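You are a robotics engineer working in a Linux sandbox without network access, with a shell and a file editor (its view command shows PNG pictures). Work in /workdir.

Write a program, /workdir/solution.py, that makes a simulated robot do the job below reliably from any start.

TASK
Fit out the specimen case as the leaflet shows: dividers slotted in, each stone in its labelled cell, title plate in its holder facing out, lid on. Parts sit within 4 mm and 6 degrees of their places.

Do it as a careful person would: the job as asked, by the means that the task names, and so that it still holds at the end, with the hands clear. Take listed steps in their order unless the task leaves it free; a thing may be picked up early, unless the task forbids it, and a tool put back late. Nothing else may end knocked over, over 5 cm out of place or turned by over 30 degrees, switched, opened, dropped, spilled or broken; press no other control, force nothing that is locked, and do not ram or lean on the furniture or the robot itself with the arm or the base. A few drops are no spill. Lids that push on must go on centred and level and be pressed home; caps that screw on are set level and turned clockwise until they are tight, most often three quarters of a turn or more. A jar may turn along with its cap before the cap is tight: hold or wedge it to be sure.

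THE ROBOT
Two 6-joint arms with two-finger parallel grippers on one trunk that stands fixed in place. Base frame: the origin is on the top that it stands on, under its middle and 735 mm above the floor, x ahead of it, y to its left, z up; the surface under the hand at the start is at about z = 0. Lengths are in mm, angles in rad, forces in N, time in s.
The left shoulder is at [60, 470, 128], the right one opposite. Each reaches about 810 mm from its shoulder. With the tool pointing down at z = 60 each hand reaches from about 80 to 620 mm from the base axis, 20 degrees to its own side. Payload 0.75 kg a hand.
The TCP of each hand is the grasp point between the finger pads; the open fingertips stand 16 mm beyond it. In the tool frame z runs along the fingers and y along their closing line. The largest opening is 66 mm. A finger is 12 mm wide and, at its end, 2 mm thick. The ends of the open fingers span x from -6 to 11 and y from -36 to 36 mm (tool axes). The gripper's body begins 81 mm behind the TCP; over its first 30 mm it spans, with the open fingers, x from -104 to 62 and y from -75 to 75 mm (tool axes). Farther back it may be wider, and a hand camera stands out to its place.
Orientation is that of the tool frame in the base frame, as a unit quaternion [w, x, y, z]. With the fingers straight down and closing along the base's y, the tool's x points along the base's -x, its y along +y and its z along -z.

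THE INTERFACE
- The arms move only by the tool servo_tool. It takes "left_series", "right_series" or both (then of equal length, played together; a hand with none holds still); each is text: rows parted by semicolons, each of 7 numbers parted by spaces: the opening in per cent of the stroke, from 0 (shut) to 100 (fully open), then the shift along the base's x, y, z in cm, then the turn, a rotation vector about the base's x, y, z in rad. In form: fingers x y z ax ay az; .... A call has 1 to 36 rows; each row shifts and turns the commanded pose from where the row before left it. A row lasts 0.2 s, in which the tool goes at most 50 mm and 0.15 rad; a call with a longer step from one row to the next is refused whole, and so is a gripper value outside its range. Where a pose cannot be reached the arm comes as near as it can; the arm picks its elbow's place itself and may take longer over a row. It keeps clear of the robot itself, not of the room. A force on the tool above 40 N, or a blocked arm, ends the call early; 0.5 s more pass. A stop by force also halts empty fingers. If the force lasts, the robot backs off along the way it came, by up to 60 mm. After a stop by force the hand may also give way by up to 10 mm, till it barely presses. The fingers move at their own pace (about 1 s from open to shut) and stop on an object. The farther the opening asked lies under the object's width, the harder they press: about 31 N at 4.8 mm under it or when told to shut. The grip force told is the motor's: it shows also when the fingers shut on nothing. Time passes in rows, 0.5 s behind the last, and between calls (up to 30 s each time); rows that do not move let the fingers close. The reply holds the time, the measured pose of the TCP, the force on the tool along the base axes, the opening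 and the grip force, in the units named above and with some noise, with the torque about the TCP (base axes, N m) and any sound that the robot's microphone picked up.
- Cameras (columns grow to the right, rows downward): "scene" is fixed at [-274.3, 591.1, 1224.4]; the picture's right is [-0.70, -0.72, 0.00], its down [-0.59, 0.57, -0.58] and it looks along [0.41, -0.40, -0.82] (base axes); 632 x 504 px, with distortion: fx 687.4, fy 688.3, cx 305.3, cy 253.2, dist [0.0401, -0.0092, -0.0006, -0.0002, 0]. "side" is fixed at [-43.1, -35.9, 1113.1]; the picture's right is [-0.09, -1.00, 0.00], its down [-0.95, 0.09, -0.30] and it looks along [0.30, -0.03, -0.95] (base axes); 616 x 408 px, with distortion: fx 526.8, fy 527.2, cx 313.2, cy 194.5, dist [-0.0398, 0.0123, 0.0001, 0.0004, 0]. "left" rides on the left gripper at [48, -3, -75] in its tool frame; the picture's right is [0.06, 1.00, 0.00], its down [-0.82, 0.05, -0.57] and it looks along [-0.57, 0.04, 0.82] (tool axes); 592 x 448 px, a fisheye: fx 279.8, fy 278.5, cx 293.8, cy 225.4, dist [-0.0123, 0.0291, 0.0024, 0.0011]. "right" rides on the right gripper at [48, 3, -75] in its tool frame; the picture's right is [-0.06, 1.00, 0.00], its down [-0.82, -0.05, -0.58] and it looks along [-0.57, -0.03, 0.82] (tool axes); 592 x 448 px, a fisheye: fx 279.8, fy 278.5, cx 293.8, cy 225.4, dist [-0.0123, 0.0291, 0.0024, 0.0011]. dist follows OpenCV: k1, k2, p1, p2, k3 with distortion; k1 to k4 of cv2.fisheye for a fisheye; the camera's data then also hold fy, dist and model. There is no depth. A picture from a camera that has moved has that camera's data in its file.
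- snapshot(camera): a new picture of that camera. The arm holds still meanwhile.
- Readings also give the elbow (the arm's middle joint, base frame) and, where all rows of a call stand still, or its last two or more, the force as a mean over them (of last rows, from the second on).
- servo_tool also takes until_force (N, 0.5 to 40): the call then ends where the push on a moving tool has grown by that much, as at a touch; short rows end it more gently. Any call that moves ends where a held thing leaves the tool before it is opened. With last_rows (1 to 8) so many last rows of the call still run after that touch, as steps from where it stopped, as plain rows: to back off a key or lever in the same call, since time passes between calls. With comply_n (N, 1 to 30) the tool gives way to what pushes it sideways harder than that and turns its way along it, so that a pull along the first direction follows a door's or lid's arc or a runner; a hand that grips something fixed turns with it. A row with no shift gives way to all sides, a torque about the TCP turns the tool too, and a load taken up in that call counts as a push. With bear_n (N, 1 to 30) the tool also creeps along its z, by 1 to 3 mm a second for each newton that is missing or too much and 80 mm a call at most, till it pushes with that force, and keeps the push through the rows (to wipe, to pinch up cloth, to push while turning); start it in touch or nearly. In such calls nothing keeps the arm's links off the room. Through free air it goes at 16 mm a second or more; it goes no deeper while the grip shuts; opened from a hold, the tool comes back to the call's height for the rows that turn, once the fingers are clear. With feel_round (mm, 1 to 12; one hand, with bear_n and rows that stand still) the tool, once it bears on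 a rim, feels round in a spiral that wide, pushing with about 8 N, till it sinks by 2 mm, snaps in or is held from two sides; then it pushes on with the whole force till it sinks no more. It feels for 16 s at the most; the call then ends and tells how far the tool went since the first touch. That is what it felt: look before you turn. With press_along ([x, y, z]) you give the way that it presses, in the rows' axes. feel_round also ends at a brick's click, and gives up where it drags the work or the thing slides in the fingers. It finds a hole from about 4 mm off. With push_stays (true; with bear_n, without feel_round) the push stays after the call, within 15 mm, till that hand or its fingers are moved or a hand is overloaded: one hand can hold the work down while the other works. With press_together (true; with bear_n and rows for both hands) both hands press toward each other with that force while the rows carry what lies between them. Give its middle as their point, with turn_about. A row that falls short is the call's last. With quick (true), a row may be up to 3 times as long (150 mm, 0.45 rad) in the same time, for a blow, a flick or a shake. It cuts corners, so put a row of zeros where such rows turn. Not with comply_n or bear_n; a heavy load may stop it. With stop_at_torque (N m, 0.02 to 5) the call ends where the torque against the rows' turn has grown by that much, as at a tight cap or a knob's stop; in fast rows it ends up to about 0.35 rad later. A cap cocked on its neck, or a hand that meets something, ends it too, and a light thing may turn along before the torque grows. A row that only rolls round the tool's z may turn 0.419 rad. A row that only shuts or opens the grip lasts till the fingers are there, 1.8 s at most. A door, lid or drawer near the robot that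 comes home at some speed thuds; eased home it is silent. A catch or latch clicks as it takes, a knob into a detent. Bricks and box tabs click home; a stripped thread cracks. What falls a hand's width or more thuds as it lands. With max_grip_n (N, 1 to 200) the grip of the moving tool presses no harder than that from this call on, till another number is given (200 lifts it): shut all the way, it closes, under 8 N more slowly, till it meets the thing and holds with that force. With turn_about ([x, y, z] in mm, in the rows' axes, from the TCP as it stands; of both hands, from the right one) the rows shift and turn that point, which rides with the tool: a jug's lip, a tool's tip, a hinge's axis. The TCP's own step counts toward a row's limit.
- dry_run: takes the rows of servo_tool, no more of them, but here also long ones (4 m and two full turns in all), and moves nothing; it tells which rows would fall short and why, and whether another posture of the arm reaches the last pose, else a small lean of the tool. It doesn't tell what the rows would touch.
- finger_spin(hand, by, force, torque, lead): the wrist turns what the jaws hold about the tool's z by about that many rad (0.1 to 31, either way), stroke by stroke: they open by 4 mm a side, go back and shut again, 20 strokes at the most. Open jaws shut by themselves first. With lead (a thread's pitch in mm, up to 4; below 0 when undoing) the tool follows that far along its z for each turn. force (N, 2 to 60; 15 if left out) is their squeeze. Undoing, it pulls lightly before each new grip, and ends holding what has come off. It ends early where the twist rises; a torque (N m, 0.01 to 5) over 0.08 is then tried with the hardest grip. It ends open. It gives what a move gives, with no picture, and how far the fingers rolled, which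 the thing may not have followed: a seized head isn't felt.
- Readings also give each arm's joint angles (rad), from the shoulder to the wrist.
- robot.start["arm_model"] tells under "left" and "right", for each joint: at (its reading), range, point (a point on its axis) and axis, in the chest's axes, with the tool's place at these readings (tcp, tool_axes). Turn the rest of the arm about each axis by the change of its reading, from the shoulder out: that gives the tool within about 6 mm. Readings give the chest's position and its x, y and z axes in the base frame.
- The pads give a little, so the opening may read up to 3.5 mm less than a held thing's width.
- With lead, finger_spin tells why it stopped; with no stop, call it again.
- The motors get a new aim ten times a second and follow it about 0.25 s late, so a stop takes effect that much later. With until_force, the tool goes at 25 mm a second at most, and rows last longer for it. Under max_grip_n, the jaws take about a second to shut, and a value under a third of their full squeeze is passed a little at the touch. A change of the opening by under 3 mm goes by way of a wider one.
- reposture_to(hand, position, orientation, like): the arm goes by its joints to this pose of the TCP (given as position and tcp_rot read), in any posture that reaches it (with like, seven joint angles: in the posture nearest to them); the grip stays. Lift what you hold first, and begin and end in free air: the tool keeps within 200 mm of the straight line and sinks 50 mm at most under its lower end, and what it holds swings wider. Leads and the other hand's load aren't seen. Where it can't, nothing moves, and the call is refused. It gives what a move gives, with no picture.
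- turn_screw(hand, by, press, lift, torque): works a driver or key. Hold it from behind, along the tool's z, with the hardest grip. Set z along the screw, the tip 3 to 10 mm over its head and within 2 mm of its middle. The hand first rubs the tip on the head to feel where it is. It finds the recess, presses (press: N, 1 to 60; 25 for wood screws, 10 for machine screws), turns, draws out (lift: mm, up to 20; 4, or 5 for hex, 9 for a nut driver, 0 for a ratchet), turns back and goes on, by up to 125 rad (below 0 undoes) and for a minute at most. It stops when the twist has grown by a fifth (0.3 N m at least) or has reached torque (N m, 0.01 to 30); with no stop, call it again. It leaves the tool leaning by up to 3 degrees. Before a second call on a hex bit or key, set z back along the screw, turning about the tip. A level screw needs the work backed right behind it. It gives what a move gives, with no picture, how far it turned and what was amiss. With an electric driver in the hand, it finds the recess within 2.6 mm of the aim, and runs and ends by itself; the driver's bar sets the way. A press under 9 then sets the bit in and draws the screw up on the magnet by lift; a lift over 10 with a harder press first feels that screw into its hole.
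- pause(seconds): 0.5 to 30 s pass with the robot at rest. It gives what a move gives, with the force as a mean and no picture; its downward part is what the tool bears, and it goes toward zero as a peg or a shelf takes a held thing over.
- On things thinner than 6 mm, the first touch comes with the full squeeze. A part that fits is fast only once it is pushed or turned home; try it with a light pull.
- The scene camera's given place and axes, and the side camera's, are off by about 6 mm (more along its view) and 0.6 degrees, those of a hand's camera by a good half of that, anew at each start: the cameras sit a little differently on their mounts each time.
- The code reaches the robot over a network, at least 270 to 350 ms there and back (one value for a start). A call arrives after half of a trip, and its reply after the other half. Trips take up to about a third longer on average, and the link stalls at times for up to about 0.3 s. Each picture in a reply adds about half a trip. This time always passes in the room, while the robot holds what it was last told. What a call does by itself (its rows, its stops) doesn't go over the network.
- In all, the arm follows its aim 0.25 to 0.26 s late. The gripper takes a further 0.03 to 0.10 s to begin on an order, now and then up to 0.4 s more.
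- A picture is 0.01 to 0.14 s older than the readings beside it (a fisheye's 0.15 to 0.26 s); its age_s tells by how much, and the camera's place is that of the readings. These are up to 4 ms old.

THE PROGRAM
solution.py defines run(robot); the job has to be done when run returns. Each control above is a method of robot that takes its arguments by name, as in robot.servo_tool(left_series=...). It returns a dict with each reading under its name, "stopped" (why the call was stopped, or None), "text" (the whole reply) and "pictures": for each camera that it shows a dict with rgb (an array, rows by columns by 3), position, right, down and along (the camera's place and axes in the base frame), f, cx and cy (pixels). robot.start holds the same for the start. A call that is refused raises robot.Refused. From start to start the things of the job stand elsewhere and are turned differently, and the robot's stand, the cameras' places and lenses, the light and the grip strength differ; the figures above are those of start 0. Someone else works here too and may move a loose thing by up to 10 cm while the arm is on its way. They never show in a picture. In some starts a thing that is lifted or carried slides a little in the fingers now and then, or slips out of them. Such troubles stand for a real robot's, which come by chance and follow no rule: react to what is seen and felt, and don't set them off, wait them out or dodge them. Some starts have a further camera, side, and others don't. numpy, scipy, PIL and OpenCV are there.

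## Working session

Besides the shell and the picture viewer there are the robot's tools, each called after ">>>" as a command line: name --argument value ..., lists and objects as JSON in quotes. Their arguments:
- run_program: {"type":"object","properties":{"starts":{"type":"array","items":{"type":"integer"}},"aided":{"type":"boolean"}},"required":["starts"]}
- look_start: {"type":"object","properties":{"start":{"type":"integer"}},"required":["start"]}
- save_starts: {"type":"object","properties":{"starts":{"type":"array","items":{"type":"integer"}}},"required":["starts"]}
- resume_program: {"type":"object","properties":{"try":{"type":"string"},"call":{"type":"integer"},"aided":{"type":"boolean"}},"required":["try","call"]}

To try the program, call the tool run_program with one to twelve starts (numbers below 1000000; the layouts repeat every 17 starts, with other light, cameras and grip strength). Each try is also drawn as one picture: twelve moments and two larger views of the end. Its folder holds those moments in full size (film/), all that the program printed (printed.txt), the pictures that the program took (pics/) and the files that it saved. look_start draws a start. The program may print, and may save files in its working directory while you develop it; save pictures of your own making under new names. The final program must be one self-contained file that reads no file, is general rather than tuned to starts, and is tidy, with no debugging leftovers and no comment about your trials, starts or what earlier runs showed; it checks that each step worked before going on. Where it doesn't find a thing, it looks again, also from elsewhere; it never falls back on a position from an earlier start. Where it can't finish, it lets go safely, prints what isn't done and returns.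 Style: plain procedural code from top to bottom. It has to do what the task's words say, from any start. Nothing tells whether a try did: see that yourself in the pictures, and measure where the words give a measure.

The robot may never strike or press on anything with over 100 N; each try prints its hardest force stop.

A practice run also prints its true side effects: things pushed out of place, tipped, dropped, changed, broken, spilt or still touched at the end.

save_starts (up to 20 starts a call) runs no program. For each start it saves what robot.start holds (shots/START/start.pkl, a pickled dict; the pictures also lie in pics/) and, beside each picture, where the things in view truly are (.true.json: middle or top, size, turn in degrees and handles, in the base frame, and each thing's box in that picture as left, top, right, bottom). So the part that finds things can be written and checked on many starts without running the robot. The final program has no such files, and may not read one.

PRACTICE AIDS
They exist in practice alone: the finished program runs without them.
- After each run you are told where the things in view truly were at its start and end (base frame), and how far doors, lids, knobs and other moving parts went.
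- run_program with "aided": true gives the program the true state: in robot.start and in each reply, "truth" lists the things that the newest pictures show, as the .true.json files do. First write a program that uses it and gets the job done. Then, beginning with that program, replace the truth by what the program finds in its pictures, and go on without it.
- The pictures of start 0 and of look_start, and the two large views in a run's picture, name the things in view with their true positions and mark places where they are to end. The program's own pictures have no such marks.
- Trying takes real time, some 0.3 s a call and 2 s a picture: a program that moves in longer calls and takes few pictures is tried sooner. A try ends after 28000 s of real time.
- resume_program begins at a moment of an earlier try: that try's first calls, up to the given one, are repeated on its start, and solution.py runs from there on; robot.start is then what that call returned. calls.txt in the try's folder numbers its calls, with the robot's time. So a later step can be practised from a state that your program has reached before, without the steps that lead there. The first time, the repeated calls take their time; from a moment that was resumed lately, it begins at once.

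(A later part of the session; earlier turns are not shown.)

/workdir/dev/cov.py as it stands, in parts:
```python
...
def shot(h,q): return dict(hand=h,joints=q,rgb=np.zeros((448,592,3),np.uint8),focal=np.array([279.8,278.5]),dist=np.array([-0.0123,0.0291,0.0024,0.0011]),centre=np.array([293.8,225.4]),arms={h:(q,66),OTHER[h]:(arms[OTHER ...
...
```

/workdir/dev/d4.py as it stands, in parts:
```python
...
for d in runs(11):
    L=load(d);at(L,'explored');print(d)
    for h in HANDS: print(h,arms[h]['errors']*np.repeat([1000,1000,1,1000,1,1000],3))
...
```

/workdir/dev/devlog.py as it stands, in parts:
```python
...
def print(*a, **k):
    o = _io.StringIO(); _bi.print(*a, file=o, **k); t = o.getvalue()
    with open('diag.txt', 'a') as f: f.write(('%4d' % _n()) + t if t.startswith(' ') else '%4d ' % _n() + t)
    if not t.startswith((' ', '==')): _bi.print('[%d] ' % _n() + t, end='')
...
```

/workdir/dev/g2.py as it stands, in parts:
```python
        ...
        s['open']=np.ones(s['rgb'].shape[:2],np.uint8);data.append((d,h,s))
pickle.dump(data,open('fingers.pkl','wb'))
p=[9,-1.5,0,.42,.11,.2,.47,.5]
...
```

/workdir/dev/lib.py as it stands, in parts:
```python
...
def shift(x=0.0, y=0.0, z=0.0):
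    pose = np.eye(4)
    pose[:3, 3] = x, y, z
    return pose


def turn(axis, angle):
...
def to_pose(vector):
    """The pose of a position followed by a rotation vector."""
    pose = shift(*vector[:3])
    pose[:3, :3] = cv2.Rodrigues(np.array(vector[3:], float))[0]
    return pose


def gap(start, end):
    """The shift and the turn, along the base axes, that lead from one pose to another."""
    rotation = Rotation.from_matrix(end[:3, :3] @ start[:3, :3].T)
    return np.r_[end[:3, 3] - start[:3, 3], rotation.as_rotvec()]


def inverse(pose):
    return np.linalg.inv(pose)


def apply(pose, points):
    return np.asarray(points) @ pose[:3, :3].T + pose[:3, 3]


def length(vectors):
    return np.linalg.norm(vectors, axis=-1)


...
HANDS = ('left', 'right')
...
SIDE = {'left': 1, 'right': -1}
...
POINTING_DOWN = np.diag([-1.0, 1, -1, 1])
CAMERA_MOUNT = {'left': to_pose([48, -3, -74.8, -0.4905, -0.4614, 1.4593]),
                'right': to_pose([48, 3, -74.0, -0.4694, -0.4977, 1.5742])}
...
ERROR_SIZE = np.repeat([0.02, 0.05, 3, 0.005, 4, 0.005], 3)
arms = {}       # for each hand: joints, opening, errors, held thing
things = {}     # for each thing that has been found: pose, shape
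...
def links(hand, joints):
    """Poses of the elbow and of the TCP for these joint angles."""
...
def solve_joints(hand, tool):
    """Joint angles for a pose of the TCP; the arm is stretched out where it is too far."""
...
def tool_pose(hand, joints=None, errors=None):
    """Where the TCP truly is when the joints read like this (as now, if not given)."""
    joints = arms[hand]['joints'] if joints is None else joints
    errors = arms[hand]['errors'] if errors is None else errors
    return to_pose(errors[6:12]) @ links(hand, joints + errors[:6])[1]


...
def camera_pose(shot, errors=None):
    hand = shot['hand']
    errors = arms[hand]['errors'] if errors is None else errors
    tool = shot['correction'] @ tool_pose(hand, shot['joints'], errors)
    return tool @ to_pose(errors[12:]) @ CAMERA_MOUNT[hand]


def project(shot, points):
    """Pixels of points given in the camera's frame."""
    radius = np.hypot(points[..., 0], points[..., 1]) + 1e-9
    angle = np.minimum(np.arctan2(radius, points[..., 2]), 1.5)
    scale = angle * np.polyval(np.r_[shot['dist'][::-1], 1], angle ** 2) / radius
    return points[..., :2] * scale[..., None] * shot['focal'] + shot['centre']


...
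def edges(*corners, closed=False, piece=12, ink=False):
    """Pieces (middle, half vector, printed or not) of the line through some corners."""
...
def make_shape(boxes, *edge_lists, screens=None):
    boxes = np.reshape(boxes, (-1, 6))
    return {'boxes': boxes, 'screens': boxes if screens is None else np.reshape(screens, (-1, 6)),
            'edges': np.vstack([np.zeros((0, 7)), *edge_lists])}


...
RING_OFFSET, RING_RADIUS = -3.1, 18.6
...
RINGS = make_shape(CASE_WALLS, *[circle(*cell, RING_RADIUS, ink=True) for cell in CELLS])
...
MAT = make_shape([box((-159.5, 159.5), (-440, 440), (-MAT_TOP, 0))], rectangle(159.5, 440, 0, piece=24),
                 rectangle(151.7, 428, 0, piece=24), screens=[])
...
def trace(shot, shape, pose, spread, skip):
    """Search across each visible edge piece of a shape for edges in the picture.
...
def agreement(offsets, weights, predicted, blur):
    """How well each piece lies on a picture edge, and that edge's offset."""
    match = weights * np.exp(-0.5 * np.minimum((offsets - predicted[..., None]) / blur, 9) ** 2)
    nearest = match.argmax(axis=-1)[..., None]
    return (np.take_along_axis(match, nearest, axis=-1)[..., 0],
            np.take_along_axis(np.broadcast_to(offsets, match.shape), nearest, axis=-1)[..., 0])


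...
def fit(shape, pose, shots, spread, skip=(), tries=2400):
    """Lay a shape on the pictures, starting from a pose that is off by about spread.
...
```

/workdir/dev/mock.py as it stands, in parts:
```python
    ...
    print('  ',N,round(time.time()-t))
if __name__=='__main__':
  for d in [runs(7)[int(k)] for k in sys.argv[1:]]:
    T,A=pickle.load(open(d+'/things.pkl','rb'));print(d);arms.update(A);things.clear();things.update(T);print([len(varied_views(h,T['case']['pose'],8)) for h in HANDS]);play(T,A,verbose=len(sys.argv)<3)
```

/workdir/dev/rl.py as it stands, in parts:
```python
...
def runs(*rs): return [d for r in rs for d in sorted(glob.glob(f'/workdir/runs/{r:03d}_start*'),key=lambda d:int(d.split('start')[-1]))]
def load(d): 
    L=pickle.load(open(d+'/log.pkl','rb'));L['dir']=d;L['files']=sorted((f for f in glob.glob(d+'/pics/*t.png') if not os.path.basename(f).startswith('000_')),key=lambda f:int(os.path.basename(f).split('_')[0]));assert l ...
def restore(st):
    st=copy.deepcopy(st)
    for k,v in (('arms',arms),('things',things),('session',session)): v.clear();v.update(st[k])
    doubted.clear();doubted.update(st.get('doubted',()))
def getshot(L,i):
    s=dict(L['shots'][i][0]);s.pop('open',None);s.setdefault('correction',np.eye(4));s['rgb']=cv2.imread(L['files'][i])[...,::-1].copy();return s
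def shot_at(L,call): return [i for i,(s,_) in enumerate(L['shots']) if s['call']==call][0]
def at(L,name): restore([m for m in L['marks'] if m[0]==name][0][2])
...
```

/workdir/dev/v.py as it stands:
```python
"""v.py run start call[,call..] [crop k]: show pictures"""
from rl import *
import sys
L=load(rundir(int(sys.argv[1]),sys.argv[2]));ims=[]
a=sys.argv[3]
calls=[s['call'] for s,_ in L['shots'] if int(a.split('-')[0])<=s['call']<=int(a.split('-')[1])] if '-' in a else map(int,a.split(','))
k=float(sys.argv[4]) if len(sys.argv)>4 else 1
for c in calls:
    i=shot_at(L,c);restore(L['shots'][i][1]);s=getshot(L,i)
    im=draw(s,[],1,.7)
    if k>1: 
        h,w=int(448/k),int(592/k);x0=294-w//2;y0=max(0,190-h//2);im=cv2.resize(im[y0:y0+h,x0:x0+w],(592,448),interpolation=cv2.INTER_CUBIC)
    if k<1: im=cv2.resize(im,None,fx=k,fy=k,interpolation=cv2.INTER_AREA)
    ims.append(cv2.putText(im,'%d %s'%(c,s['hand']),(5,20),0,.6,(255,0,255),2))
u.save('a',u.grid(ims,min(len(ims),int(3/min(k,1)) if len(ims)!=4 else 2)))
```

View /workdir/v/a.png

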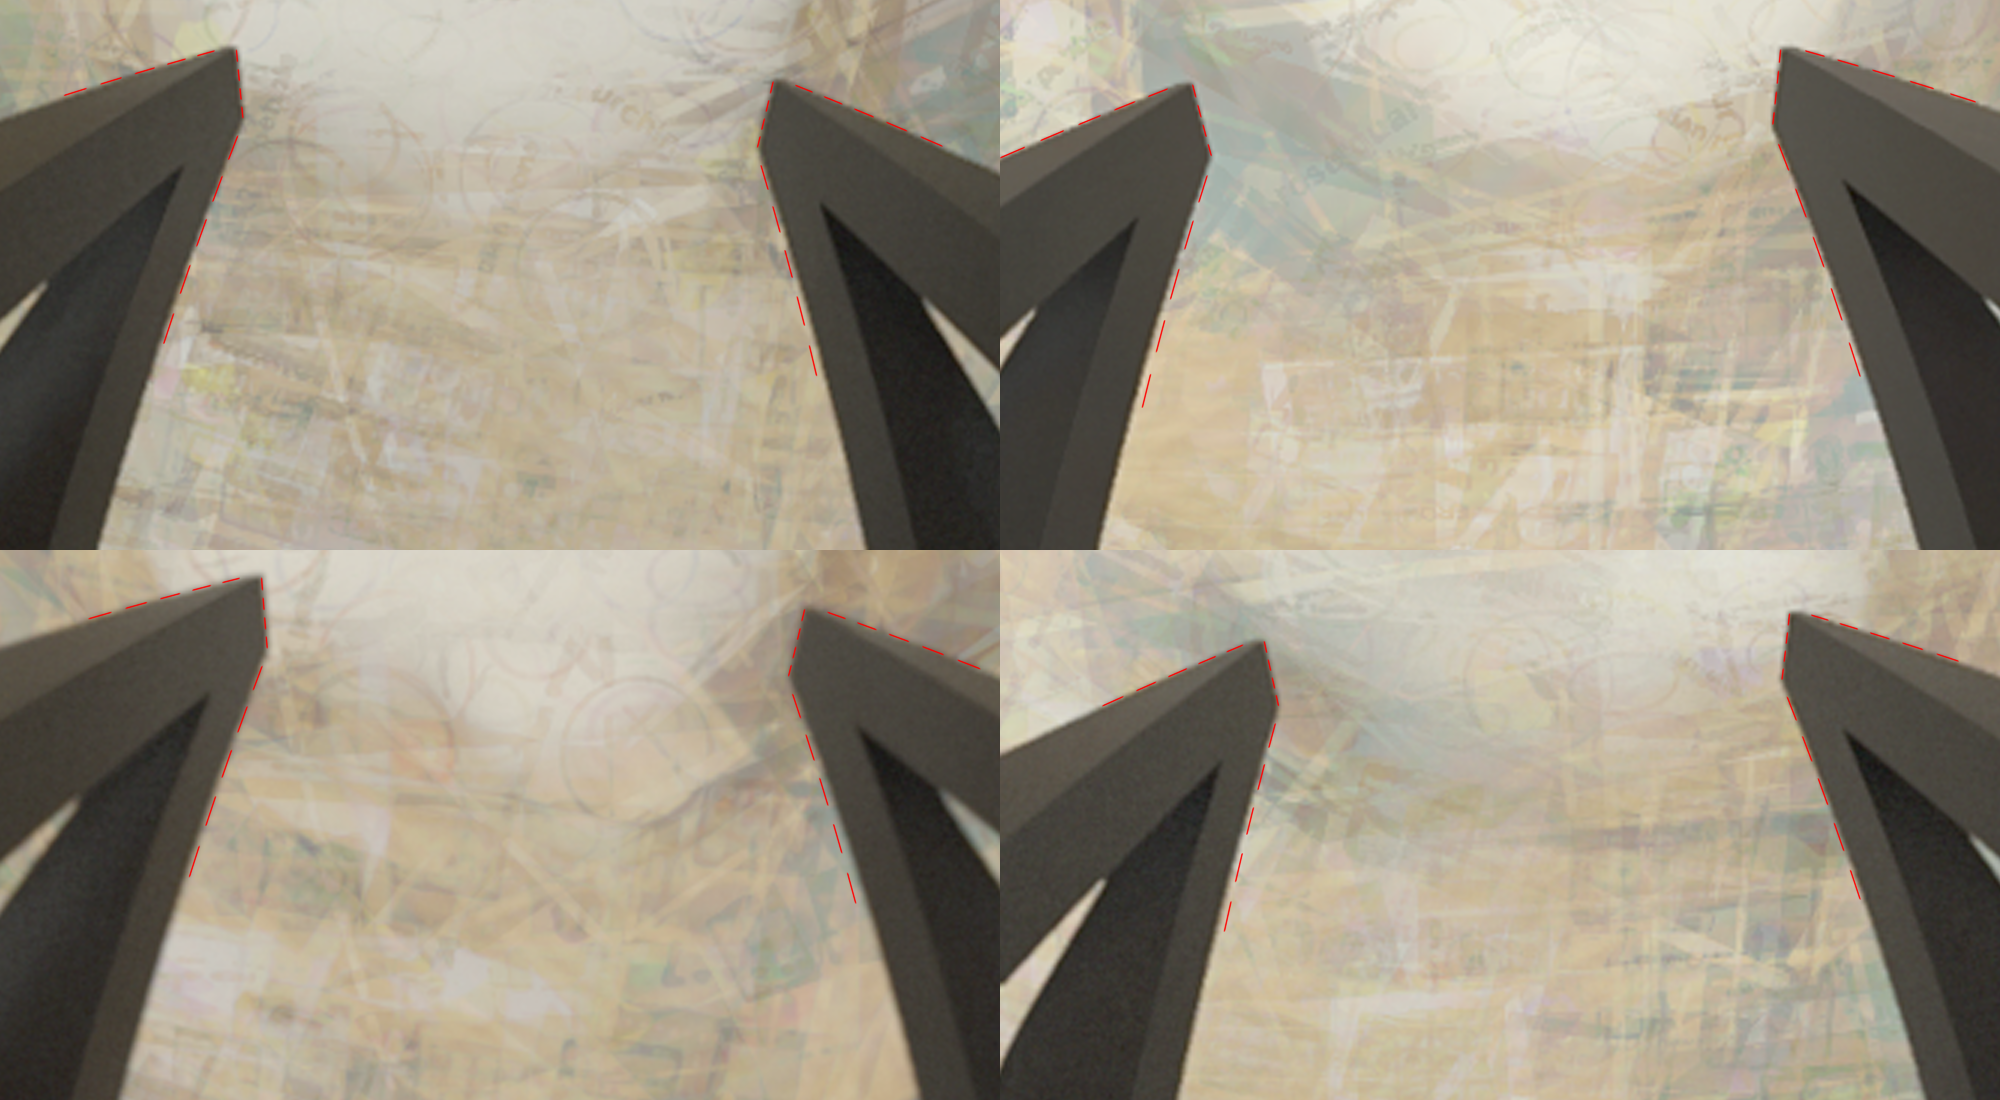

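```bash
cd /workdir/dev; cat > g3.py <<'E'
"""bundle: finger lines + mounts"""
from rl import *
from scipy.optimize import least_squares
data=pickle.load(open('fingers.pkl','rb'));L=load(runs(7)[0]);restore(L['shots'][0][1]);things.clear()
def fshape(p):
    L=[]
    for s,q in zip((-1,1),np.reshape(p,(2,-1))):
        x0,x1,a,c,e,d=q;b=0.;
        L+=[edges((x0,s*33,16),(x1,s*33,16),piece=3.5),
            edges((x1-a*1,s*(33+b*1),15),(x1-a*30,s*(33+b*30),-14),piece=6.1),
            edges((x0+c*2,s*(33+d+e*2),14),(x0+c*24,s*(33+d+e*24),-8),piece=5.2)]
    return make_shape([(0,0,-500,1,1,1)],*L)
p=np.array([9,-1.5,.3,.2,.47,.5]*2)
for it in range(3):
    obs=[];x0=[]
    for d,h,s in data:
        T=tool_pose(h,s['joints']);sh=fshape(p);pose,q=fit(sh,T,[s],(3,3,3,.3,.3,.3))
        f=trace(s,sh,pose,np.r_[[.5]*3,[1e-4]*3],());m,o=agreement(f['offsets'],f['weights'],np.zeros(len(f['rates'])),3)
        assert len(m)==len(sh['edges'])
        obs.append((s,h,f['pixels']+f['normal']*o[:,None],f['normal']));x0.append(gap(np.eye(4),inverse(pose)@T)/ERROR_SIZE[12:])
    def res(x):
        e=fshape(x[:12])['edges'][:,:3];r=[(x[:12]-p)*np.array([.1,.1,1,10,1,.1]*2)]
        for (s,h,px,n),m in zip(obs,x[12:].reshape(-1,6)):
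            r+=[((project(s,apply(inverse(to_pose(m*ERROR_SIZE[12:])@CAMERA_MOUNT[h]),e))-px)*n).sum(1)/.15,m]
        return np.concatenate(r)
    sol=least_squares(res,np.r_[p,np.ravel(x0)],max_nfev=10);p=sol.x[:12];print(p.reshape(2,-1).round(3).tolist(),np.std(sol.fun)*.15)
M=sol.x[12:].reshape(-1,6)*ERROR_SIZE[12:]
for (d,h,s),m in zip(data,M):
    L=load(d);restore(L['marks'][0][2]);e=arms[h]['errors'][12:]
    print(d[-11:],h[0],m*np.repeat([1,1000],3),'  old',e*np.repeat([1,1000],3),'  diff at tip',apply(to_pose(e)@inverse(to_pose(m)),[3,0,16])-[3,0,16])
print(M.mean(0),M.std(0)*np.repeat([1,1000],3))
E
python g3.py
```

```text
Traceback (most recent call last):
  File "/workdir/dev/g3.py", line 26, in <module>
    sol=least_squares(res,np.r_[p,np.ravel(x0)],max_nfev=10);p=sol.x[:12];print(p.reshape(2,-1).round(3).tolist(),np.std(sol.fun)*.15)
  File "/workdir/dev/g3.py", line 24, in res
    r+=[((project(s,apply(inverse(to_pose(m*ERROR_SIZE[12:])@CAMERA_MOUNT[h]),e))-px)*n).sum(1)/.15,m]
          ~~~~~~~~~~~~~~~~~~~~~~~~~~~~~~~~~~~~~~~~~~~~~~~~~~~~~~~~~~~~~~~~~~~~~~~^~~
ValueError: operands could not be broadcast together with shapes (24,2) (26,2) 
```

```bash
cd /workdir/dev; python - <<'E'
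s=open('g3.py').read()
s=s.replace("def fshape(p):","def E(a,b,n): return edges(a,b,piece=length(np.subtract(a,b))/n)\ndef fshape(p):").replace("L+=[edges(","L+=[E(").replace("            edges(","            E(").replace("piece=3.5","3").replace("piece=6.1","5").replace("piece=5.2","5")
open('g3.py','w').write(s)
E
python g3.py
```

```text
[[8.042, -0.147, 0.321, 0.077, 0.879, 2.777], [6.074, -0.349, 0.337, 0.108, 0.76, 9.484]] 0.9563504549815427
[[10.109, -1.105, 0.235, 0.117, 0.712, -5.116], [9.386, -0.314, 0.306, 0.132, 0.662, -2.331]] 0.7719936077680853
[[8.073, -1.828, 0.169, 0.303, 0.103, 1.305], [6.483, -1.761, 0.156, 0.29, 0.134, 7.518]] 0.30312145383133016
/007_start0 l [-0.1   0.09 -1.07  4.82 -2.02 -4.77]   old [0. 0. 0. 0. 0. 0.]   diff at tip [0.14 0.01 1.06]
/007_start0 r [-3.85  1.45  6.6  -1.6  -9.43  2.49]   old [0. 0. 0. 0. 0. 0.]   diff at tip [ 3.94 -1.48 -6.67]
/007_start1 l [-3.32 -3.21 -1.   13.55 -0.01 11.1 ]   old [0. 0. 0. 0. 0. 0.]   diff at tip [3.36 3.37 0.96]
/007_start1 r [ 2.35 -3.24 -3.29  4.7   9.75  1.93]   old [0. 0. 0. 0. 0. 0.]   diff at tip [-2.53  3.32  3.28]
/007_start2 l [ -2.17   2.38  -2.78  22.36 -21.11   9.57]   old [0. 0. 0. 0. 0. 0.]   diff at tip [ 2.54 -2.01  2.71]
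/007_start2 r [ -0.71   2.07   4.94 -12.78   1.25  -6.11]   old [0. 0. 0. 0. 0. 0.]   diff at tip [ 0.71 -2.18 -4.96]
/007_start3 l [ 0.04 -1.92  1.65  8.    2.2   1.9 ]   old [0. 0. 0. 0. 0. 0.]   diff at tip [-0.07  2.03 -1.66]
/007_start3 r [ 0.51 -1.52 -6.68 -1.18  4.    1.34]   old [0. 0. 0. 0. 0. 0.]   diff at tip [-0.6   1.49  6.69]
/007_start4 l [ 3.14  1.45 -4.    0.76  4.48 -4.78]   old [0. 0. 0. 0. 0. 0.]   diff at tip [-3.22 -1.43  4.  ]
/007_start4 r [ 2.27  5.72 -5.7  -6.99 -8.55 -5.26]   old [0. 0. 0. 0. 0. 0.]   diff at tip [-2.06 -5.87  5.65]
/007_start5 l [-0.79 -0.46  2.97  1.13  2.21 -6.53]   old [0. 0. 0. 0. 0. 0.]   diff at tip [ 0.76  0.5  -2.96]
/007_start5 r [ 0.48 -0.05 -0.84 -4.75 -7.73 -3.94]   old [0. 0. 0. 0. 0. 0.]   diff at tip [-0.35 -0.02  0.82]
/007_start6 l [-2.91 -0.92  3.52  8.47 -2.17  2.18]   old [0. 0. 0. 0. 0. 0.]   diff at tip [ 2.94  1.01 -3.54]
/007_start6 r [  0.56   2.     0.78 -13.07   1.78  -8.65]   old [0. 0. 0. 0. 0. 0.]   diff at tip [-0.57 -2.17 -0.81]
/007_start7 l [ 0.99 -0.89  1.5  31.98 -3.13  8.11]   old [0. 0. 0. 0. 0. 0.]   diff at tip [-0.94  1.34 -1.54]
/007_start7 r [-0.93 -2.58  2.89  5.3  -0.85  0.59]   old [0. 0. 0. 0. 0. 0.]   diff at tip [ 0.94  2.65 -2.9 ]
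/007_start8 l [ -2.83   3.8   -0.13 -10.65  -6.7   -1.2 ]   old [0. 0. 0. 0. 0. 0.]   diff at tip [ 2.95 -3.96  0.05]
/007_start8 r [-1.7  -0.52  0.76 -5.54 -1.01  2.41]   old [0. 0. 0. 0. 0. 0.]   diff at tip [ 1.71  0.42 -0.76]
/011_start9 l [  3.57   2.86  -6.75  -6.25   8.56 -10.94]   old [ 3.77  3.35 -8.48 -2.95  0.48 -0.36]   diff at tip [ 0.05  0.41 -1.74]
/011_start9 r [ 3.65 -1.73 -2.57 -4.96 10.82 -2.68]   old [ 2.63 -1.4  -5.93 -2.76  7.93 -0.29]   diff at tip [-1.07  0.29 -3.36]
011_start10 l [ 0.39  1.85  3.83 -6.53 11.79 -7.36]   old [ 0.98  1.47  3.42 -8.68  3.54  0.38]   diff at tip [ 0.5  -0.34 -0.39]
011_start10 r [ 2.51  0.69 -7.85 -3.57  6.45 -5.9 ]   old [ 2.28  0.83 -9.99  2.47  4.58  0.33]   diff at tip [-0.27 -0.   -2.14]
[ 0.05  0.33 -0.6   0.    0.   -0.  ] [ 2.2   2.27  3.92 10.8   7.54  5.78]
```

```bash
cd /workdir/dev; cat > g3.py <<'E'
"""bundle: finger lines + mounts"""
from rl import *
from scipy.optimize import least_squares
data=pickle.load(open('fingers.pkl','rb'));L=load(runs(7)[0]);restore(L['shots'][0][1]);things.clear()
def E(a,b,n): return edges(a,b,piece=length(np.subtract(a,b))/n)
def fshape(p):
    L=[]
    for s,q in zip((-1,1),np.reshape(p,(2,-1))):
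        x0,x1,x2,x3=q
        L+=[E((6.5,s*33,16),(0,s*33,16),3),
            E((x0,s*33,14),(x1,s*33,-14),5),
            E((x2,s*35,14),(x3,s*45,-8),5)]
    return make_shape([(0,0,-500,1,1,1)],*L)
p=np.array([-2,-6,9,14]*2)
for it in range(3):
    obs=[];x0=[]
    for d,h,s in data:
        T=tool_pose(h,s['joints']);sh=fshape(p);pose,q=fit(sh,T,[s],(3,3,3,.3,.3,.3))
        f=trace(s,sh,pose,np.r_[[.5]*3,[1e-4]*3],());o=f['offsets'][:,0]
        obs.append((s,h,f['pixels']+f['normal']*o[:,None],f['normal']));x0.append(gap(np.eye(4),inverse(pose)@T)/ERROR_SIZE[12:])
    def res(x):
        e=fshape(x[:8])['edges'][:,:3];r=[(x[:8]-p)*.1]
        for (s,h,px,n),m in zip(obs,x[8:].reshape(-1,6)):
            a=((project(s,apply(inverse(to_pose(m*ERROR_SIZE[12:])@CAMERA_MOUNT[h]),e))-px)*n).sum(1)/.2
            r+=[np.sign(a)*np.sqrt(4*np.log1p(a*a/4)),m*[1,1,1,2,2,2]]
        return np.concatenate(r)
    sol=least_squares(res,np.r_[p,np.ravel(x0)],max_nfev=15);p=sol.x[:8];print(p.reshape(2,-1).round(3).tolist(),np.std(sol.fun)*.2)
print(sol.fun[8:].reshape(len(data),-1).mean(0).round(1));print(sol.fun[8:].reshape(len(data),-1).std(0).round(1))
M=sol.x[8:].reshape(-1,6)*ERROR_SIZE[12:]
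for (d,h,s),m in zip(data,M):
    L=load(d);restore(L['marks'][-1][2]);e=arms[h]['errors'][12:]
    print(d[-11:],h[0],m*np.repeat([1,1000],3),'  old',e*np.repeat([1,1000],3),'  diff at tip',apply(to_pose(e)@inverse(to_pose(m)),[3,0,16])-[3,0,16])
print(M.mean(0),M.std(0)*np.repeat([1,1000],3))
E
python g3.py
```

```text
[[-1.791, -6.462, 8.997, 13.233], [-1.843, -6.4, 8.976, 13.25]] 0.16274924493900025
[[-2.116, -6.823, 8.691, 12.926], [-2.075, -6.63, 8.718, 13.0]] 0.14796315114609424
[[-2.118, -6.828, 8.688, 12.924], [-2.077, -6.633, 8.716, 12.998]] 0.14765558082930227
[ 0.1 -0.1 -0.2  0.1 -0.1 -0.1 -0.1  0.  -0.1 -0.1  0.1  0.1 -0.1 -0.1  0.1  0.2 -0.  -0.  -0.1 -0.1 -0.2  0.1 -0.1 -0.  -0.   0.1  0.   0.1 -0.2  0.  -0.   0. ]
[0.7 0.6 0.8 0.4 0.4 0.7 1.1 1.4 0.7 0.5 0.3 0.4 0.6 0.5 0.6 0.7 0.5 0.5 0.6 0.9 1.2 0.5 0.3 0.3 0.5 0.7 0.6 0.6 1.  1.5 0.6 1. ]
/007_start0 l [-0.06  0.09 -1.11  4.39 -1.26 -3.06]   old [ 0.29 -0.17 -0.5   1.26 -6.91 -0.18]   diff at tip [ 0.25 -0.2   0.63]
/007_start0 r [-3.91  1.38  6.75 -3.01 -1.27  1.07]   old [-3.7   1.75  8.13 -4.65 -1.99  0.02]   diff at tip [0.2  0.37 1.39]
/007_start1 l [-3.38 -3.4  -0.96  4.97  1.82  4.75]   old [-2.87 -3.41 -1.79 -1.56  0.05 -0.11]   diff at tip [ 0.49  0.07 -0.83]
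/007_start1 r [ 2.41 -3.27 -3.35  2.55  1.34  3.28]   old [ 2.31 -3.09 -4.51  4.52  2.81  0.32]   diff at tip [-0.06  0.14 -1.15]
/007_start2 l [-2.35  1.79 -2.5   0.02 -1.66 -3.27]   old [-2.04  1.56 -2.6  -7.91 -4.82  0.02]   diff at tip [ 0.26 -0.06 -0.07]
/007_start2 r [-0.74  2.2   4.91 -5.46 -0.47  0.28]   old [-0.58  2.43  5.43  1.1  -1.17  0.38]   diff at tip [0.16 0.15 0.5 ]
/007_start3 l [ 0.1  -1.97  1.65  4.54 -0.88  2.55]   old [ 0.07 -2.24  2.4  -2.63 -2.16  0.21]   diff at tip [-0.05 -0.17  0.75]
/007_start3 r [ 0.5  -1.52 -6.77 -0.97  1.55  0.87]   old [ 1.03 -1.43 -7.95 -0.45 -1.34  0.38]   diff at tip [ 0.46  0.08 -1.18]
/007_start4 l [ 3.21  1.52 -3.98  2.2  -0.08 -0.19]   old [ 3.77  1.42 -4.52  1.68 -5.52  0.13]   diff at tip [ 0.46 -0.09 -0.54]
/007_start4 r [ 2.62  6.38 -7.34 -7.72 -1.66  1.98]   old [  3.05   6.3   -7.27 -16.78  -7.02   0.1 ]   diff at tip [0.29 0.13 0.13]
/007_start5 l [-0.75 -0.42  2.97  2.63 -0.62 -3.64]   old [-1.03 -1.2   1.95 -9.88  0.68  0.06]   diff at tip [-0.26 -0.6  -1.03]
/007_start5 r [ 0.49  0.04 -0.9  -1.44 -3.64  0.23]   old [  0.77  -0.02  -0.84  -1.23 -15.05  -0.33]   diff at tip [ 0.09 -0.06  0.09]
/007_start6 l [-2.9  -1.    3.57  3.6   0.49  0.02]   old [-2.26 -1.2   3.93  0.08 -1.27 -0.11]   diff at tip [ 0.63 -0.16  0.37]
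/007_start6 r [ 0.53  2.19  0.76 -4.61 -0.57 -1.4 ]   old [ 0.82  2.24 -0.3  -3.22 -1.77  0.3 ]   diff at tip [ 0.27  0.03 -1.06]
/007_start7 l [ 0.81 -1.45  2.02  5.76  1.31 -3.34]   old [ 1.71 -1.94  3.2  -4.55  1.33  0.25]   diff at tip [ 0.9  -0.34  1.17]
/007_start7 r [-0.9  -2.6   2.85  3.67 -0.95  1.5 ]   old [-1.09 -2.13  2.25  7.59 -0.77  0.05]   diff at tip [-0.18  0.41 -0.59]
/007_start8 l [-2.87  3.89 -0.1  -4.71 -0.71  0.12]   old [-2.63  4.27 -2.49 -4.13 -2.83 -0.18]   diff at tip [ 0.21  0.37 -2.38]
/007_start8 r [-1.71 -0.49  0.65 -3.48 -0.27  3.09]   old [-1.32 -0.43  0.16 -5.36 -3.14 -0.36]   diff at tip [ 0.34  0.07 -0.47]
/011_start9 l [ 3.64  3.08 -6.78 -0.04  0.88 -4.39]   old [ 3.77  3.35 -8.48 -2.95  0.48 -0.36]   diff at tip [ 0.13  0.33 -1.69]
/011_start9 r [ 3.72 -1.59 -2.56 -1.36  1.18  3.65]   old [ 2.63 -1.4  -5.93 -2.76  7.93 -0.29]   diff at tip [-0.96  0.22 -3.37]
011_start10 l [ 0.38  1.96  3.81 -1.81  2.52 -1.36]   old [ 0.98  1.47  3.42 -8.68  3.54  0.38]   diff at tip [ 0.61 -0.4  -0.38]
011_start10 r [ 2.52  0.82 -7.88  0.44  2.25 -2.45]   old [ 2.28  0.83 -9.99  2.47  4.58  0.33]   diff at tip [-0.18 -0.03 -2.11]
[ 0.06  0.35 -0.65  0.   -0.    0.  ] [2.25 2.39 4.06 3.72 1.48 2.56]
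```

```bash
cd /workdir/dev
cat > g4.py <<'E'
"""new calibration test"""
from rl import *
from scipy.optimize import least_squares
FINGERS = make_shape([(0,0,-500,1,1,1)], *[line for s in (-1, 1) for line in (
    edges((6.7, 33 * s, 16), (0.2, 33 * s, 16), piece=2.2), edges((-1.9, 33 * s, 14), (-6.5, 33 * s, -14), piece=6),
    edges((8.9, 35 * s, 14), (13.2, 45 * s, -8), piece=5))])
def sighting(shot,name,shape,pose,spread,skip):
    pose,quality=fit(shape,pose,[shot],spread,skip)
    found=trace(shot,shape,pose,np.full(6,1e-4),skip)
    if not found: return None
    match,off=agreement(found['offsets'],found['weights'],np.zeros(len(found['rates'])),0.6)
    good=match>.4
    if good.sum()<12: return None
    view=inverse(camera_pose(shot))@pose
    pts=apply(view,found['points'][good])
    rates=np.array([((project(shot,apply(to_pose(n),pts))-project(shot,pts))*found['normal'][good]).sum(1)*1e4 for n in np.eye(6)*1e-4])
    return dict(shot={k:v for k,v in shot.items() if k in('hand','joints','correction')},name=name,view=view,info=rates@rates.T,quality=quality,n=good.sum(),rms=off[good].std())
if __name__=='__main__':
  out=[]
  fing={(d,h):s for d,h,s in pickle.load(open('fingers.pkl','rb'))}
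  for d in runs(7)+runs(11)[1:]:
    L=load(d);ns=16 if '007' in d else 20
    S=[getshot(L,i) for i in range(ns+16)]
    if '007' in d:
        T,A=pickle.load(open(d+'/things.pkl','rb'));things.clear();things.update(T);arms.update(A)
    else: at(L,'explored')
    card=things['case']['pose']@shift(RING_OFFSET);G=[]
    for s in S:
        G.append(sighting(s,'card',RINGS,card,(3,3,3,1,1,1),things))
        G.append(sighting(s,'mat',MAT,things['mat']['pose'],(3,3,4,.6,.6,.4),['mat']))
        for k in (-1,-2):
            if G[k]: G[k]['survey']=any(s is x for x in S[:ns])
    for h in HANDS:
        s=fing[d,h];G.append(sighting(s,'fingers',FINGERS,tool_pose(h,s['joints']),(3,3,3,.3,.3,.3),things))
    G=[g for g in G if g];out.append((d,G,card,things['mat']['pose'],{h:arms[h]['errors'] for h in HANDS}))
    print(d,[(g['name'][0],round(float(g['quality']),2),int(g['n'])) for g in G if g['name']!='card'][:14],flush=True)
  pickle.dump(out,open('sight.pkl','wb'))
E
time python g4.py
```

```text
/workdir/runs/007_start0 [('m', 0.91, 73), ('m', 0.84, 81), ('m', 0.86, 83), ('m', 0.89, 41), ('m', 0.87, 108), ('m', 0.79, 85), ('m', 0.86, 55), ('m', 0.77, 29), ('m', 0.91, 63), ('m', 0.87, 45), ('m', 0.82, 55), ('m', 0.84, 41), ('m', 0.9, 114), ('m', 0.88, 102)]
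/workdir/runs/007_start1 [('m', 0.88, 76), ('m', 0.73, 61), ('m', 0.8, 70), ('m', 0.82, 41), ('m', 0.79, 120), ('m', 0.68, 82), ('m', 0.77, 40), ('m', 0.71, 30), ('m', 0.92, 71), ('m', 0.84, 61), ('m', 0.83, 62), ('m', 0.86, 35), ('m', 0.9, 88), ('m', 0.82, 94)]
/workdir/runs/007_start2 [('m', 0.94, 77), ('m', 0.82, 72), ('m', 0.85, 64), ('m', 0.86, 40), ('m', 0.88, 131), ('m', 0.8, 87), ('m', 0.85, 42), ('m', 0.77, 27), ('m', 0.93, 73), ('m', 0.86, 44), ('m', 0.85, 56), ('m', 0.82, 25), ('m', 0.9, 92), ('m', 0.89, 105)]
/workdir/runs/007_start3 [('m', 0.87, 84), ('m', 0.81, 79), ('m', 0.88, 77), ('m', 0.83, 25), ('m', 0.85, 84), ('m', 0.75, 80), ('m', 0.87, 55), ('m', 0.81, 36), ('m', 0.84, 72), ('m', 0.74, 46), ('m', 0.79, 49), ('m', 0.75, 42), ('m', 0.84, 87), ('m', 0.82, 93)]
/workdir/runs/007_start4 [('m', 0.93, 74), ('m', 0.86, 78), ('m', 0.86, 71), ('m', 0.86, 41), ('m', 0.88, 119), ('m', 0.8, 81), ('m', 0.85, 40), ('m', 0.77, 27), ('m', 0.94, 67), ('m', 0.87, 64), ('m', 0.84, 62), ('m', 0.87, 40), ('m', 0.9, 86), ('m', 0.87, 90)]
/workdir/runs/007_start5 [('m', 0.93, 80), ('m', 0.88, 49), ('m', 0.88, 78), ('m', 0.88, 44), ('m', 0.87, 116), ('m', 0.83, 98), ('m', 0.84, 53), ('m', 0.81, 39), ('m', 0.91, 75), ('m', 0.83, 58), ('m', 0.85, 67), ('m', 0.85, 34), ('m', 0.81, 101), ('m', 0.89, 111)]
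/workdir/runs/007_start6 [('m', 0.86, 68), ('m', 0.7, 22), ('m', 0.83, 62), ('m', 0.88, 41), ('m', 0.86, 106), ('m', 0.75, 88), ('m', 0.81, 55), ('m', 0.79, 50), ('m', 0.9, 68), ('m', 0.83, 40), ('m', 0.82, 46), ('m', 0.81, 19), ('m', 0.9, 68), ('m', 0.82, 95)]
/workdir/runs/007_start7 [('m', 0.91, 81), ('m', 0.84, 56), ('m', 0.87, 82), ('m', 0.84, 40), ('m', 0.85, 114), ('m', 0.82, 91), ('m', 0.84, 49), ('m', 0.8, 39), ('m', 0.92, 71), ('m', 0.78, 73), ('m', 0.84, 68), ('m', 0.86, 38), ('m', 0.88, 94), ('m', 0.86, 101)]
/workdir/runs/007_start8 [('m', 0.92, 68), ('m', 0.82, 42), ('m', 0.89, 69), ('m', 0.82, 33), ('m', 0.87, 105), ('m', 0.85, 98), ('m', 0.87, 42), ('m', 0.83, 35), ('m', 0.92, 61), ('m', 0.87, 83), ('m', 0.85, 62), ('m', 0.84, 55), ('m', 0.87, 119), ('m', 0.86, 82)]
/workdir/runs/011_start9 [('m', 0.87, 61), ('m', 0.87, 42), ('m', 0.88, 37), ('m', 0.88, 48), ('m', 0.82, 48), ('m', 0.86, 53), ('m', 0.84, 96), ('m', 0.81, 117), ('m', 0.83, 115), ('m', 0.89, 47), ('m', 0.79, 56), ('m', 0.66, 39), ('m', 0.68, 35), ('m', 0.67, 49)]
/workdir/runs/011_start10 [('m', 0.74, 50), ('m', 0.81, 33), ('m', 0.87, 43), ('m', 0.86, 31), ('m', 0.8, 49), ('m', 0.83, 54), ('m', 0.78, 89), ('m', 0.85, 117), ('m', 0.79, 128), ('m', 0.79, 55), ('m', 0.79, 60), ('m', 0.83, 40), ('m', 0.89, 54), ('m', 0.85, 70)]
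real	0m21.940s
user	0m39.748s
sys	0m0.240s
```

```bash
cd /workdir/dev; cat > g5.py <<'E'
from rl import *
from scipy.optimize import least_squares
out=pickle.load(open('sight.pkl','rb'));L=load(runs(7)[0]);restore(L['shots'][0][1])
def grav(hand,joints):
    elbow, tool = links(hand, joints + np.r_[np.zeros((1, 6)), np.eye(6) * 1e-4])
    energy = (0.52 * elbow[:, 2, 3] + 0.6 * (elbow @ [150, 0, 0, 1])[:, 2] + 0.9 * (tool @ [-15, 0, -105, 1])[:, 2])
    return (energy[0] - energy[1:]) * 98.1
def small(T): return np.r_[T[:3,3],(T[2,1]-T[1,2])/2,(T[0,2]-T[2,0])/2,(T[1,0]-T[0,1])/2]
def solve(G,card,mat,use,gs=0,g0=np.zeros(4),zs=0,noise=(.25,.0008),px=dict(card=.4,mat=1.2,fingers=.5)):
    G=[g for g in G if g['name'] in use and (g['name']!='card' or g['quality']>.48) and (g['name']!='mat' or g['survey'])]
    for g in G:
        N=np.repeat(noise,3)**2*(.1 if g['name']=='fingers' else 1);H=g['info']/px[g['name']]**2+np.diag([1e-6]*3+[1e-2]*3)
        g['root']=np.linalg.cholesky(np.linalg.inv(np.linalg.inv(H)+np.diag(N))).T;g['back']=inverse(g['view']);g['g']=grav(g['shot']['hand'],g['shot']['joints'])
    def un(x):
        E={h:x[18*i:18*i+18]*ERROR_SIZE for i,h in enumerate(HANDS)};K={h:np.r_[0,g0+x[42+4*i:46+4*i]*gs*np.array([1,1,4,4]),0]/1000 for i,h in enumerate(HANDS)}
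        return E,K,dict(card=card@shift(*x[36:38]*30)@turn('z',x[38]*.1),mat=mat@shift(*x[39:41]*30,x[50]*zs)@turn('z',x[41]*.1))
    def rs(x):
        E,K,P=un(x);R=[]
        for g in G:
            h=g['shot']['hand'];m=to_pose(E[h][12:])@CAMERA_MOUNT[h]
            v=inverse(m) if g['name']=='fingers' else inverse(tool_pose(h,g['shot']['joints']+K[h]*g['g'],E[h])@m)@P[g['name']]
            R.append(g['root']@small(v@g['back']))
        return np.array(R)
    def f(x,c):
        R=rs(x);n=(R**2).sum(1,keepdims=True)/c**2+1e-9;return np.r_[(R*np.sqrt(np.log1p(n)/n)).ravel(),x]
    x=least_squares(f,np.zeros(51),args=(100,),max_nfev=5).x;x=least_squares(f,x,args=(5,),max_nfev=8).x
    R=length(rs(x));return un(x),x,{n:round(float(np.median([r for r,g in zip(R,G) if g['name']==n])),1) for n in use}
PL={'left':[(250,345),(450,400),(150,30),(400,50)],'right':[(400,-450),(150,-350),(630,-280),(150,-50),(400,0)]}
def tips(sol,old=None):
    E,K,P=sol;o=[]
    for h in HANDS:
        for p in PL[h]:
            q=solve_joints(h,shift(*p,25)@turn('z',-.6*SIDE[h])@turn('y',-.2)@POINTING_DOWN);o.append((inverse(P['card'])@tool_pose(h,q+K[h]*grav(h,q),E[h]))[:3,3])
    return np.array(o)
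if __name__=='__main__':
  for d,G,card,mat,old in out:
    ref,x,r=solve(G,card,mat,('card','fingers','mat'),gs=1,zs=2);print(d[-11:],r,'g',x[42:50],'matz',round(x[50]*2,1),'stand',x[6:12],x[24:30])
    print('    old',(tips((old,{h:0 for h in HANDS},dict(card=card)))-tips(ref))[:,2].round(1))
    for use in (('card','fingers'),('card','fingers','mat')):
        s,x,r=solve(G,card,mat,use);print('   ',len(use),' ',(tips(s)-tips(ref))[:,2].round(1),r,flush=True)
E
export OMP_NUM_THREADS=1; time python g5.py
```

```text
/007_start0 {'card': 1.5, 'fingers': 1.5, 'mat': 1.1} g [-0.09  0.31  0.22 -0.44 -0.08  0.07 -0.35 -0.33] matz 0.2 stand [ 0.02  0.33  0.44 -0.08 -0.56  0.09] [-0.02 -0.33 -0.43 -0.03 -0.84 -0.07]
    old [1.2 1.3 0.8 0.6 2.4 0.8 2.5 1.6 1.6]
    2   [-0.1 -0.1  0.1 -0.1  0.1 -0.   0.1  0.1  0.1] {'card': 1.5, 'fingers': 1.4}
    3   [-0.1 -0.1  0.  -0.1  0.  -0.1 -0.   0.   0. ] {'card': 1.5, 'fingers': 1.5, 'mat': 1.1}
/007_start1 {'card': 1.7, 'fingers': 1.2, 'mat': 1.2} g [-0.06  0.32  0.01  0.28 -0.19 -0.36 -0.12 -0.5 ] matz -0.8 stand [ 0.12  0.26  0.4  -0.26 -1.51  0.05] [-0.13 -0.26 -0.24  0.06 -0.43 -0.06]
    old [-1.2 -1.  -1.1 -0.7 -0.6 -2.   0.1 -1.4 -0.9]
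    2   [-0.4 -0.2 -0.1  0.1  0.4 -0.4  0.5 -0.1  0.1] {'card': 1.6, 'fingers': 1.1}
    3   [ 0.1  0.1 -0.  -0.   0.5  0.2  0.1  0.3  0. ] {'card': 1.7, 'fingers': 1.2, 'mat': 1.3}
/007_start2 {'card': 1.2, 'fingers': 1.5, 'mat': 1.3} g [ 0.16  0.01 -0.16 -0.32 -0.19  0.   -0.83 -0.51] matz -0.8 stand [ 0.15 -0.11  0.03  0.28 -0.   -0.02] [-0.15  0.11 -0.74 -1.05  0.41  0.02]
    old [-0.2 -0.5 -0.1  0.1 -0.3  0.7 -0.7  0.6  0.4]
    2   [-0.1 -0.2 -0.1  0.2 -0.6 -0.3 -0.7  0.1  0. ] {'card': 1.3, 'fingers': 1.4}
    3   [0.2 0.1 0.  0.1 0.2 0.1 0.1 0.2 0.1] {'card': 1.4, 'fingers': 1.5, 'mat': 1.4}
/007_start3 {'card': 1.7, 'fingers': 0.8, 'mat': 1.6} g [-0.49 -0.81 -0.24 -0.02 -0.28  0.06  0.85 -0.28] matz -0.1 stand [ 0.18  0.31  0.92 -0.6   0.74  0.07] [-0.17 -0.31  0.51  0.25 -0.45 -0.05]
    old [-0.2  1.5  0.9  0.6 -0.8 -0.8 -1.6 -0.5 -1.5]
    2   [-0.2  0.2  0.6  0.1  0.  -0.2 -0.4  0.2 -0.4] {'card': 1.7, 'fingers': 1.0}
    3   [ 0.   0.2  0.4  0.1  0.2 -0.1 -0.4  0.1 -0.4] {'card': 1.8, 'fingers': 1.1, 'mat': 1.9}
/007_start4 {'card': 1.6, 'fingers': 1.5, 'mat': 1.3} g [-0.05  0.21  0.28  0.28 -0.2  -0.24 -0.77 -0.25] matz -0.2 stand [-0.13  0.22 -0.39  0.43 -0.17  0.03] [ 0.13 -0.22  0.46  0.43 -1.28 -0.09]
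    old [-0.6 -0.8 -0.5 -0.5  0.8  0.5  0.5  0.6  0.4]
    2   [-0.5 -0.4 -0.  -0.   0.5 -0.3  0.6  0.   0.3] {'card': 1.4, 'fingers': 1.4}
    3   [-0.   0.  -0.  -0.1  0.2 -0.   0.1  0.2  0.1] {'card': 1.5, 'fingers': 1.6, 'mat': 1.4}
/007_start5 {'card': 1.6, 'fingers': 0.9, 'mat': 1.1} g [-0.1  -0.02  0.67 -0.51  0.1  -0.05 -0.28 -0.21] matz -0.8 stand [-0.03 -0.38 -0.91  0.96 -0.28 -0.16] [ 0.04  0.38 -0.43 -0.57  1.16  0.15]
    old [-0.6 -1.5 -0.6 -1.2 -0.2 -0.4  0.2 -0.1  0.2]
    2   [-0.   0.   0.  -0.2 -0.4 -0.2 -0.1 -0.2  0.1] {'card': 1.7, 'fingers': 1.1}
    3   [ 0.2  0.2  0.  -0.1  0.2  0.3  0.2  0.1  0.2] {'card': 1.7, 'fingers': 1.1, 'mat': 1.1}
/007_start6 {'card': 1.4, 'fingers': 1.5, 'mat': 1.1} g [ 0.04  0.3  -0.26 -0.04  0.03  0.17  0.15 -0.48] matz -0.8 stand [ 0.26  0.04  0.27  0.13  0.05 -0.05] [-0.26 -0.05 -0.27 -0.06  1.46  0.04]
    old [ 0.5  0.6  0.3  0.5 -1.3  0.4 -1.9 -0.6 -1.1]
    2   [-0.1 -0.1 -0.   0.1 -0.1 -0.   0.1 -0.1  0. ] {'card': 1.4, 'fingers': 1.3}
    3   [0.1 0.  0.  0.1 0.4 0.5 0.3 0.1 0.1] {'card': 1.4, 'fingers': 1.5, 'mat': 1.2}
/007_start7 {'card': 1.5, 'fingers': 1.2, 'mat': 1.4} g [-0.12  0.79  0.49  0.36 -0.01  0.03  0.08  0.38] matz -0.0 stand [-0.14  0.19 -1.01  1.45 -0.63 -0.02] [ 0.13 -0.2   0.23  0.57  0.49 -0.01]
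    old [ 1.3  4.   1.4  1.6 -0.6 -1.7  0.2 -1.2 -0.4]
    2   [-0.6 -0.7 -0.  -0.1 -0.1 -0.1 -0.2  0.  -0. ] {'card': 1.5, 'fingers': 1.4}
    3   [-0.3 -0.1 -0.1 -0.1  0.  -0.  -0.  -0.  -0. ] {'card': 1.6, 'fingers': 1.4, 'mat': 1.4}
/007_start8 {'card': 1.6, 'fingers': 1.0, 'mat': 1.8} g [-0.36  0.49  0.61  0.33  0.21 -0.35 -0.33  0.16] matz -0.5 stand [-0.24  0.27  0.31  0.03 -0.41  0.1 ] [ 0.24 -0.26  0.55  0.7   0.54 -0.05]
    old [-1.6 -2.6 -1.6 -2.2 -1.2 -0.9 -0.5 -0.8 -0.1]
    2   [-0.2  0.4 -0.1 -0.  -0.3 -0.3  0.2 -0.3  0.2] {'card': 1.4, 'fingers': 1.0}
    3   [ 0.   0.1  0.1 -0.1  0.1  0.3  0.2  0.   0.2] {'card': 1.5, 'fingers': 1.1, 'mat': 1.8}
/011_start9 {'card': 1.6, 'fingers': 1.2, 'mat': 2.1} g [ 0.06 -0.15  0.    0.29 -0.07 -0.04  0.01  0.62] matz -1.9 stand [ 0.05 -0.31 -0.45  0.55 -0.48 -0.12] [-0.07  0.3  -0.1  -0.07 -1.17  0.08]
    old [-1.1 -2.4 -1.5 -1.6 -8.4 -3.5 -7.8 -5.  -3.4]
    2   [ 0.1 -0.3 -0.1 -0.   0.1 -0.6  0.5 -0.4  0.1] {'card': 1.5, 'fingers': 1.1}
    3   [0.4 0.4 0.1 0.1 0.7 0.7 0.3 0.2 0. ] {'card': 1.8, 'fingers': 1.5, 'mat': 3.0}
011_start10 {'card': 1.7, 'fingers': 1.2, 'mat': 1.5} g [ 0.02  0.33 -0.11 -0.15 -0.31  0.32 -0.15  0.65] matz -0.9 stand [ 0.15 -0.48  0.08  0.05 -0.61 -0.15] [-0.16  0.47  0.38  0.3  -0.33  0.14]
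    old [-0.4 -0.3 -0.6 -0.2 -3.4 -0.7 -3.8 -2.6 -1.9]
    2   [-0.2 -0.2 -0.   0.1  0.7 -0.1  0.7 -0.3 -0. ] {'card': 1.6, 'fingers': 1.0}
    3   [ 0.1  0.1  0.   0.   0.3  0.1 -0.1  0.1 -0.1] {'card': 1.7, 'fingers': 1.4, 'mat': 1.5}
real	0m51.466s
user	0m51.410s
sys	0m0.048s
```

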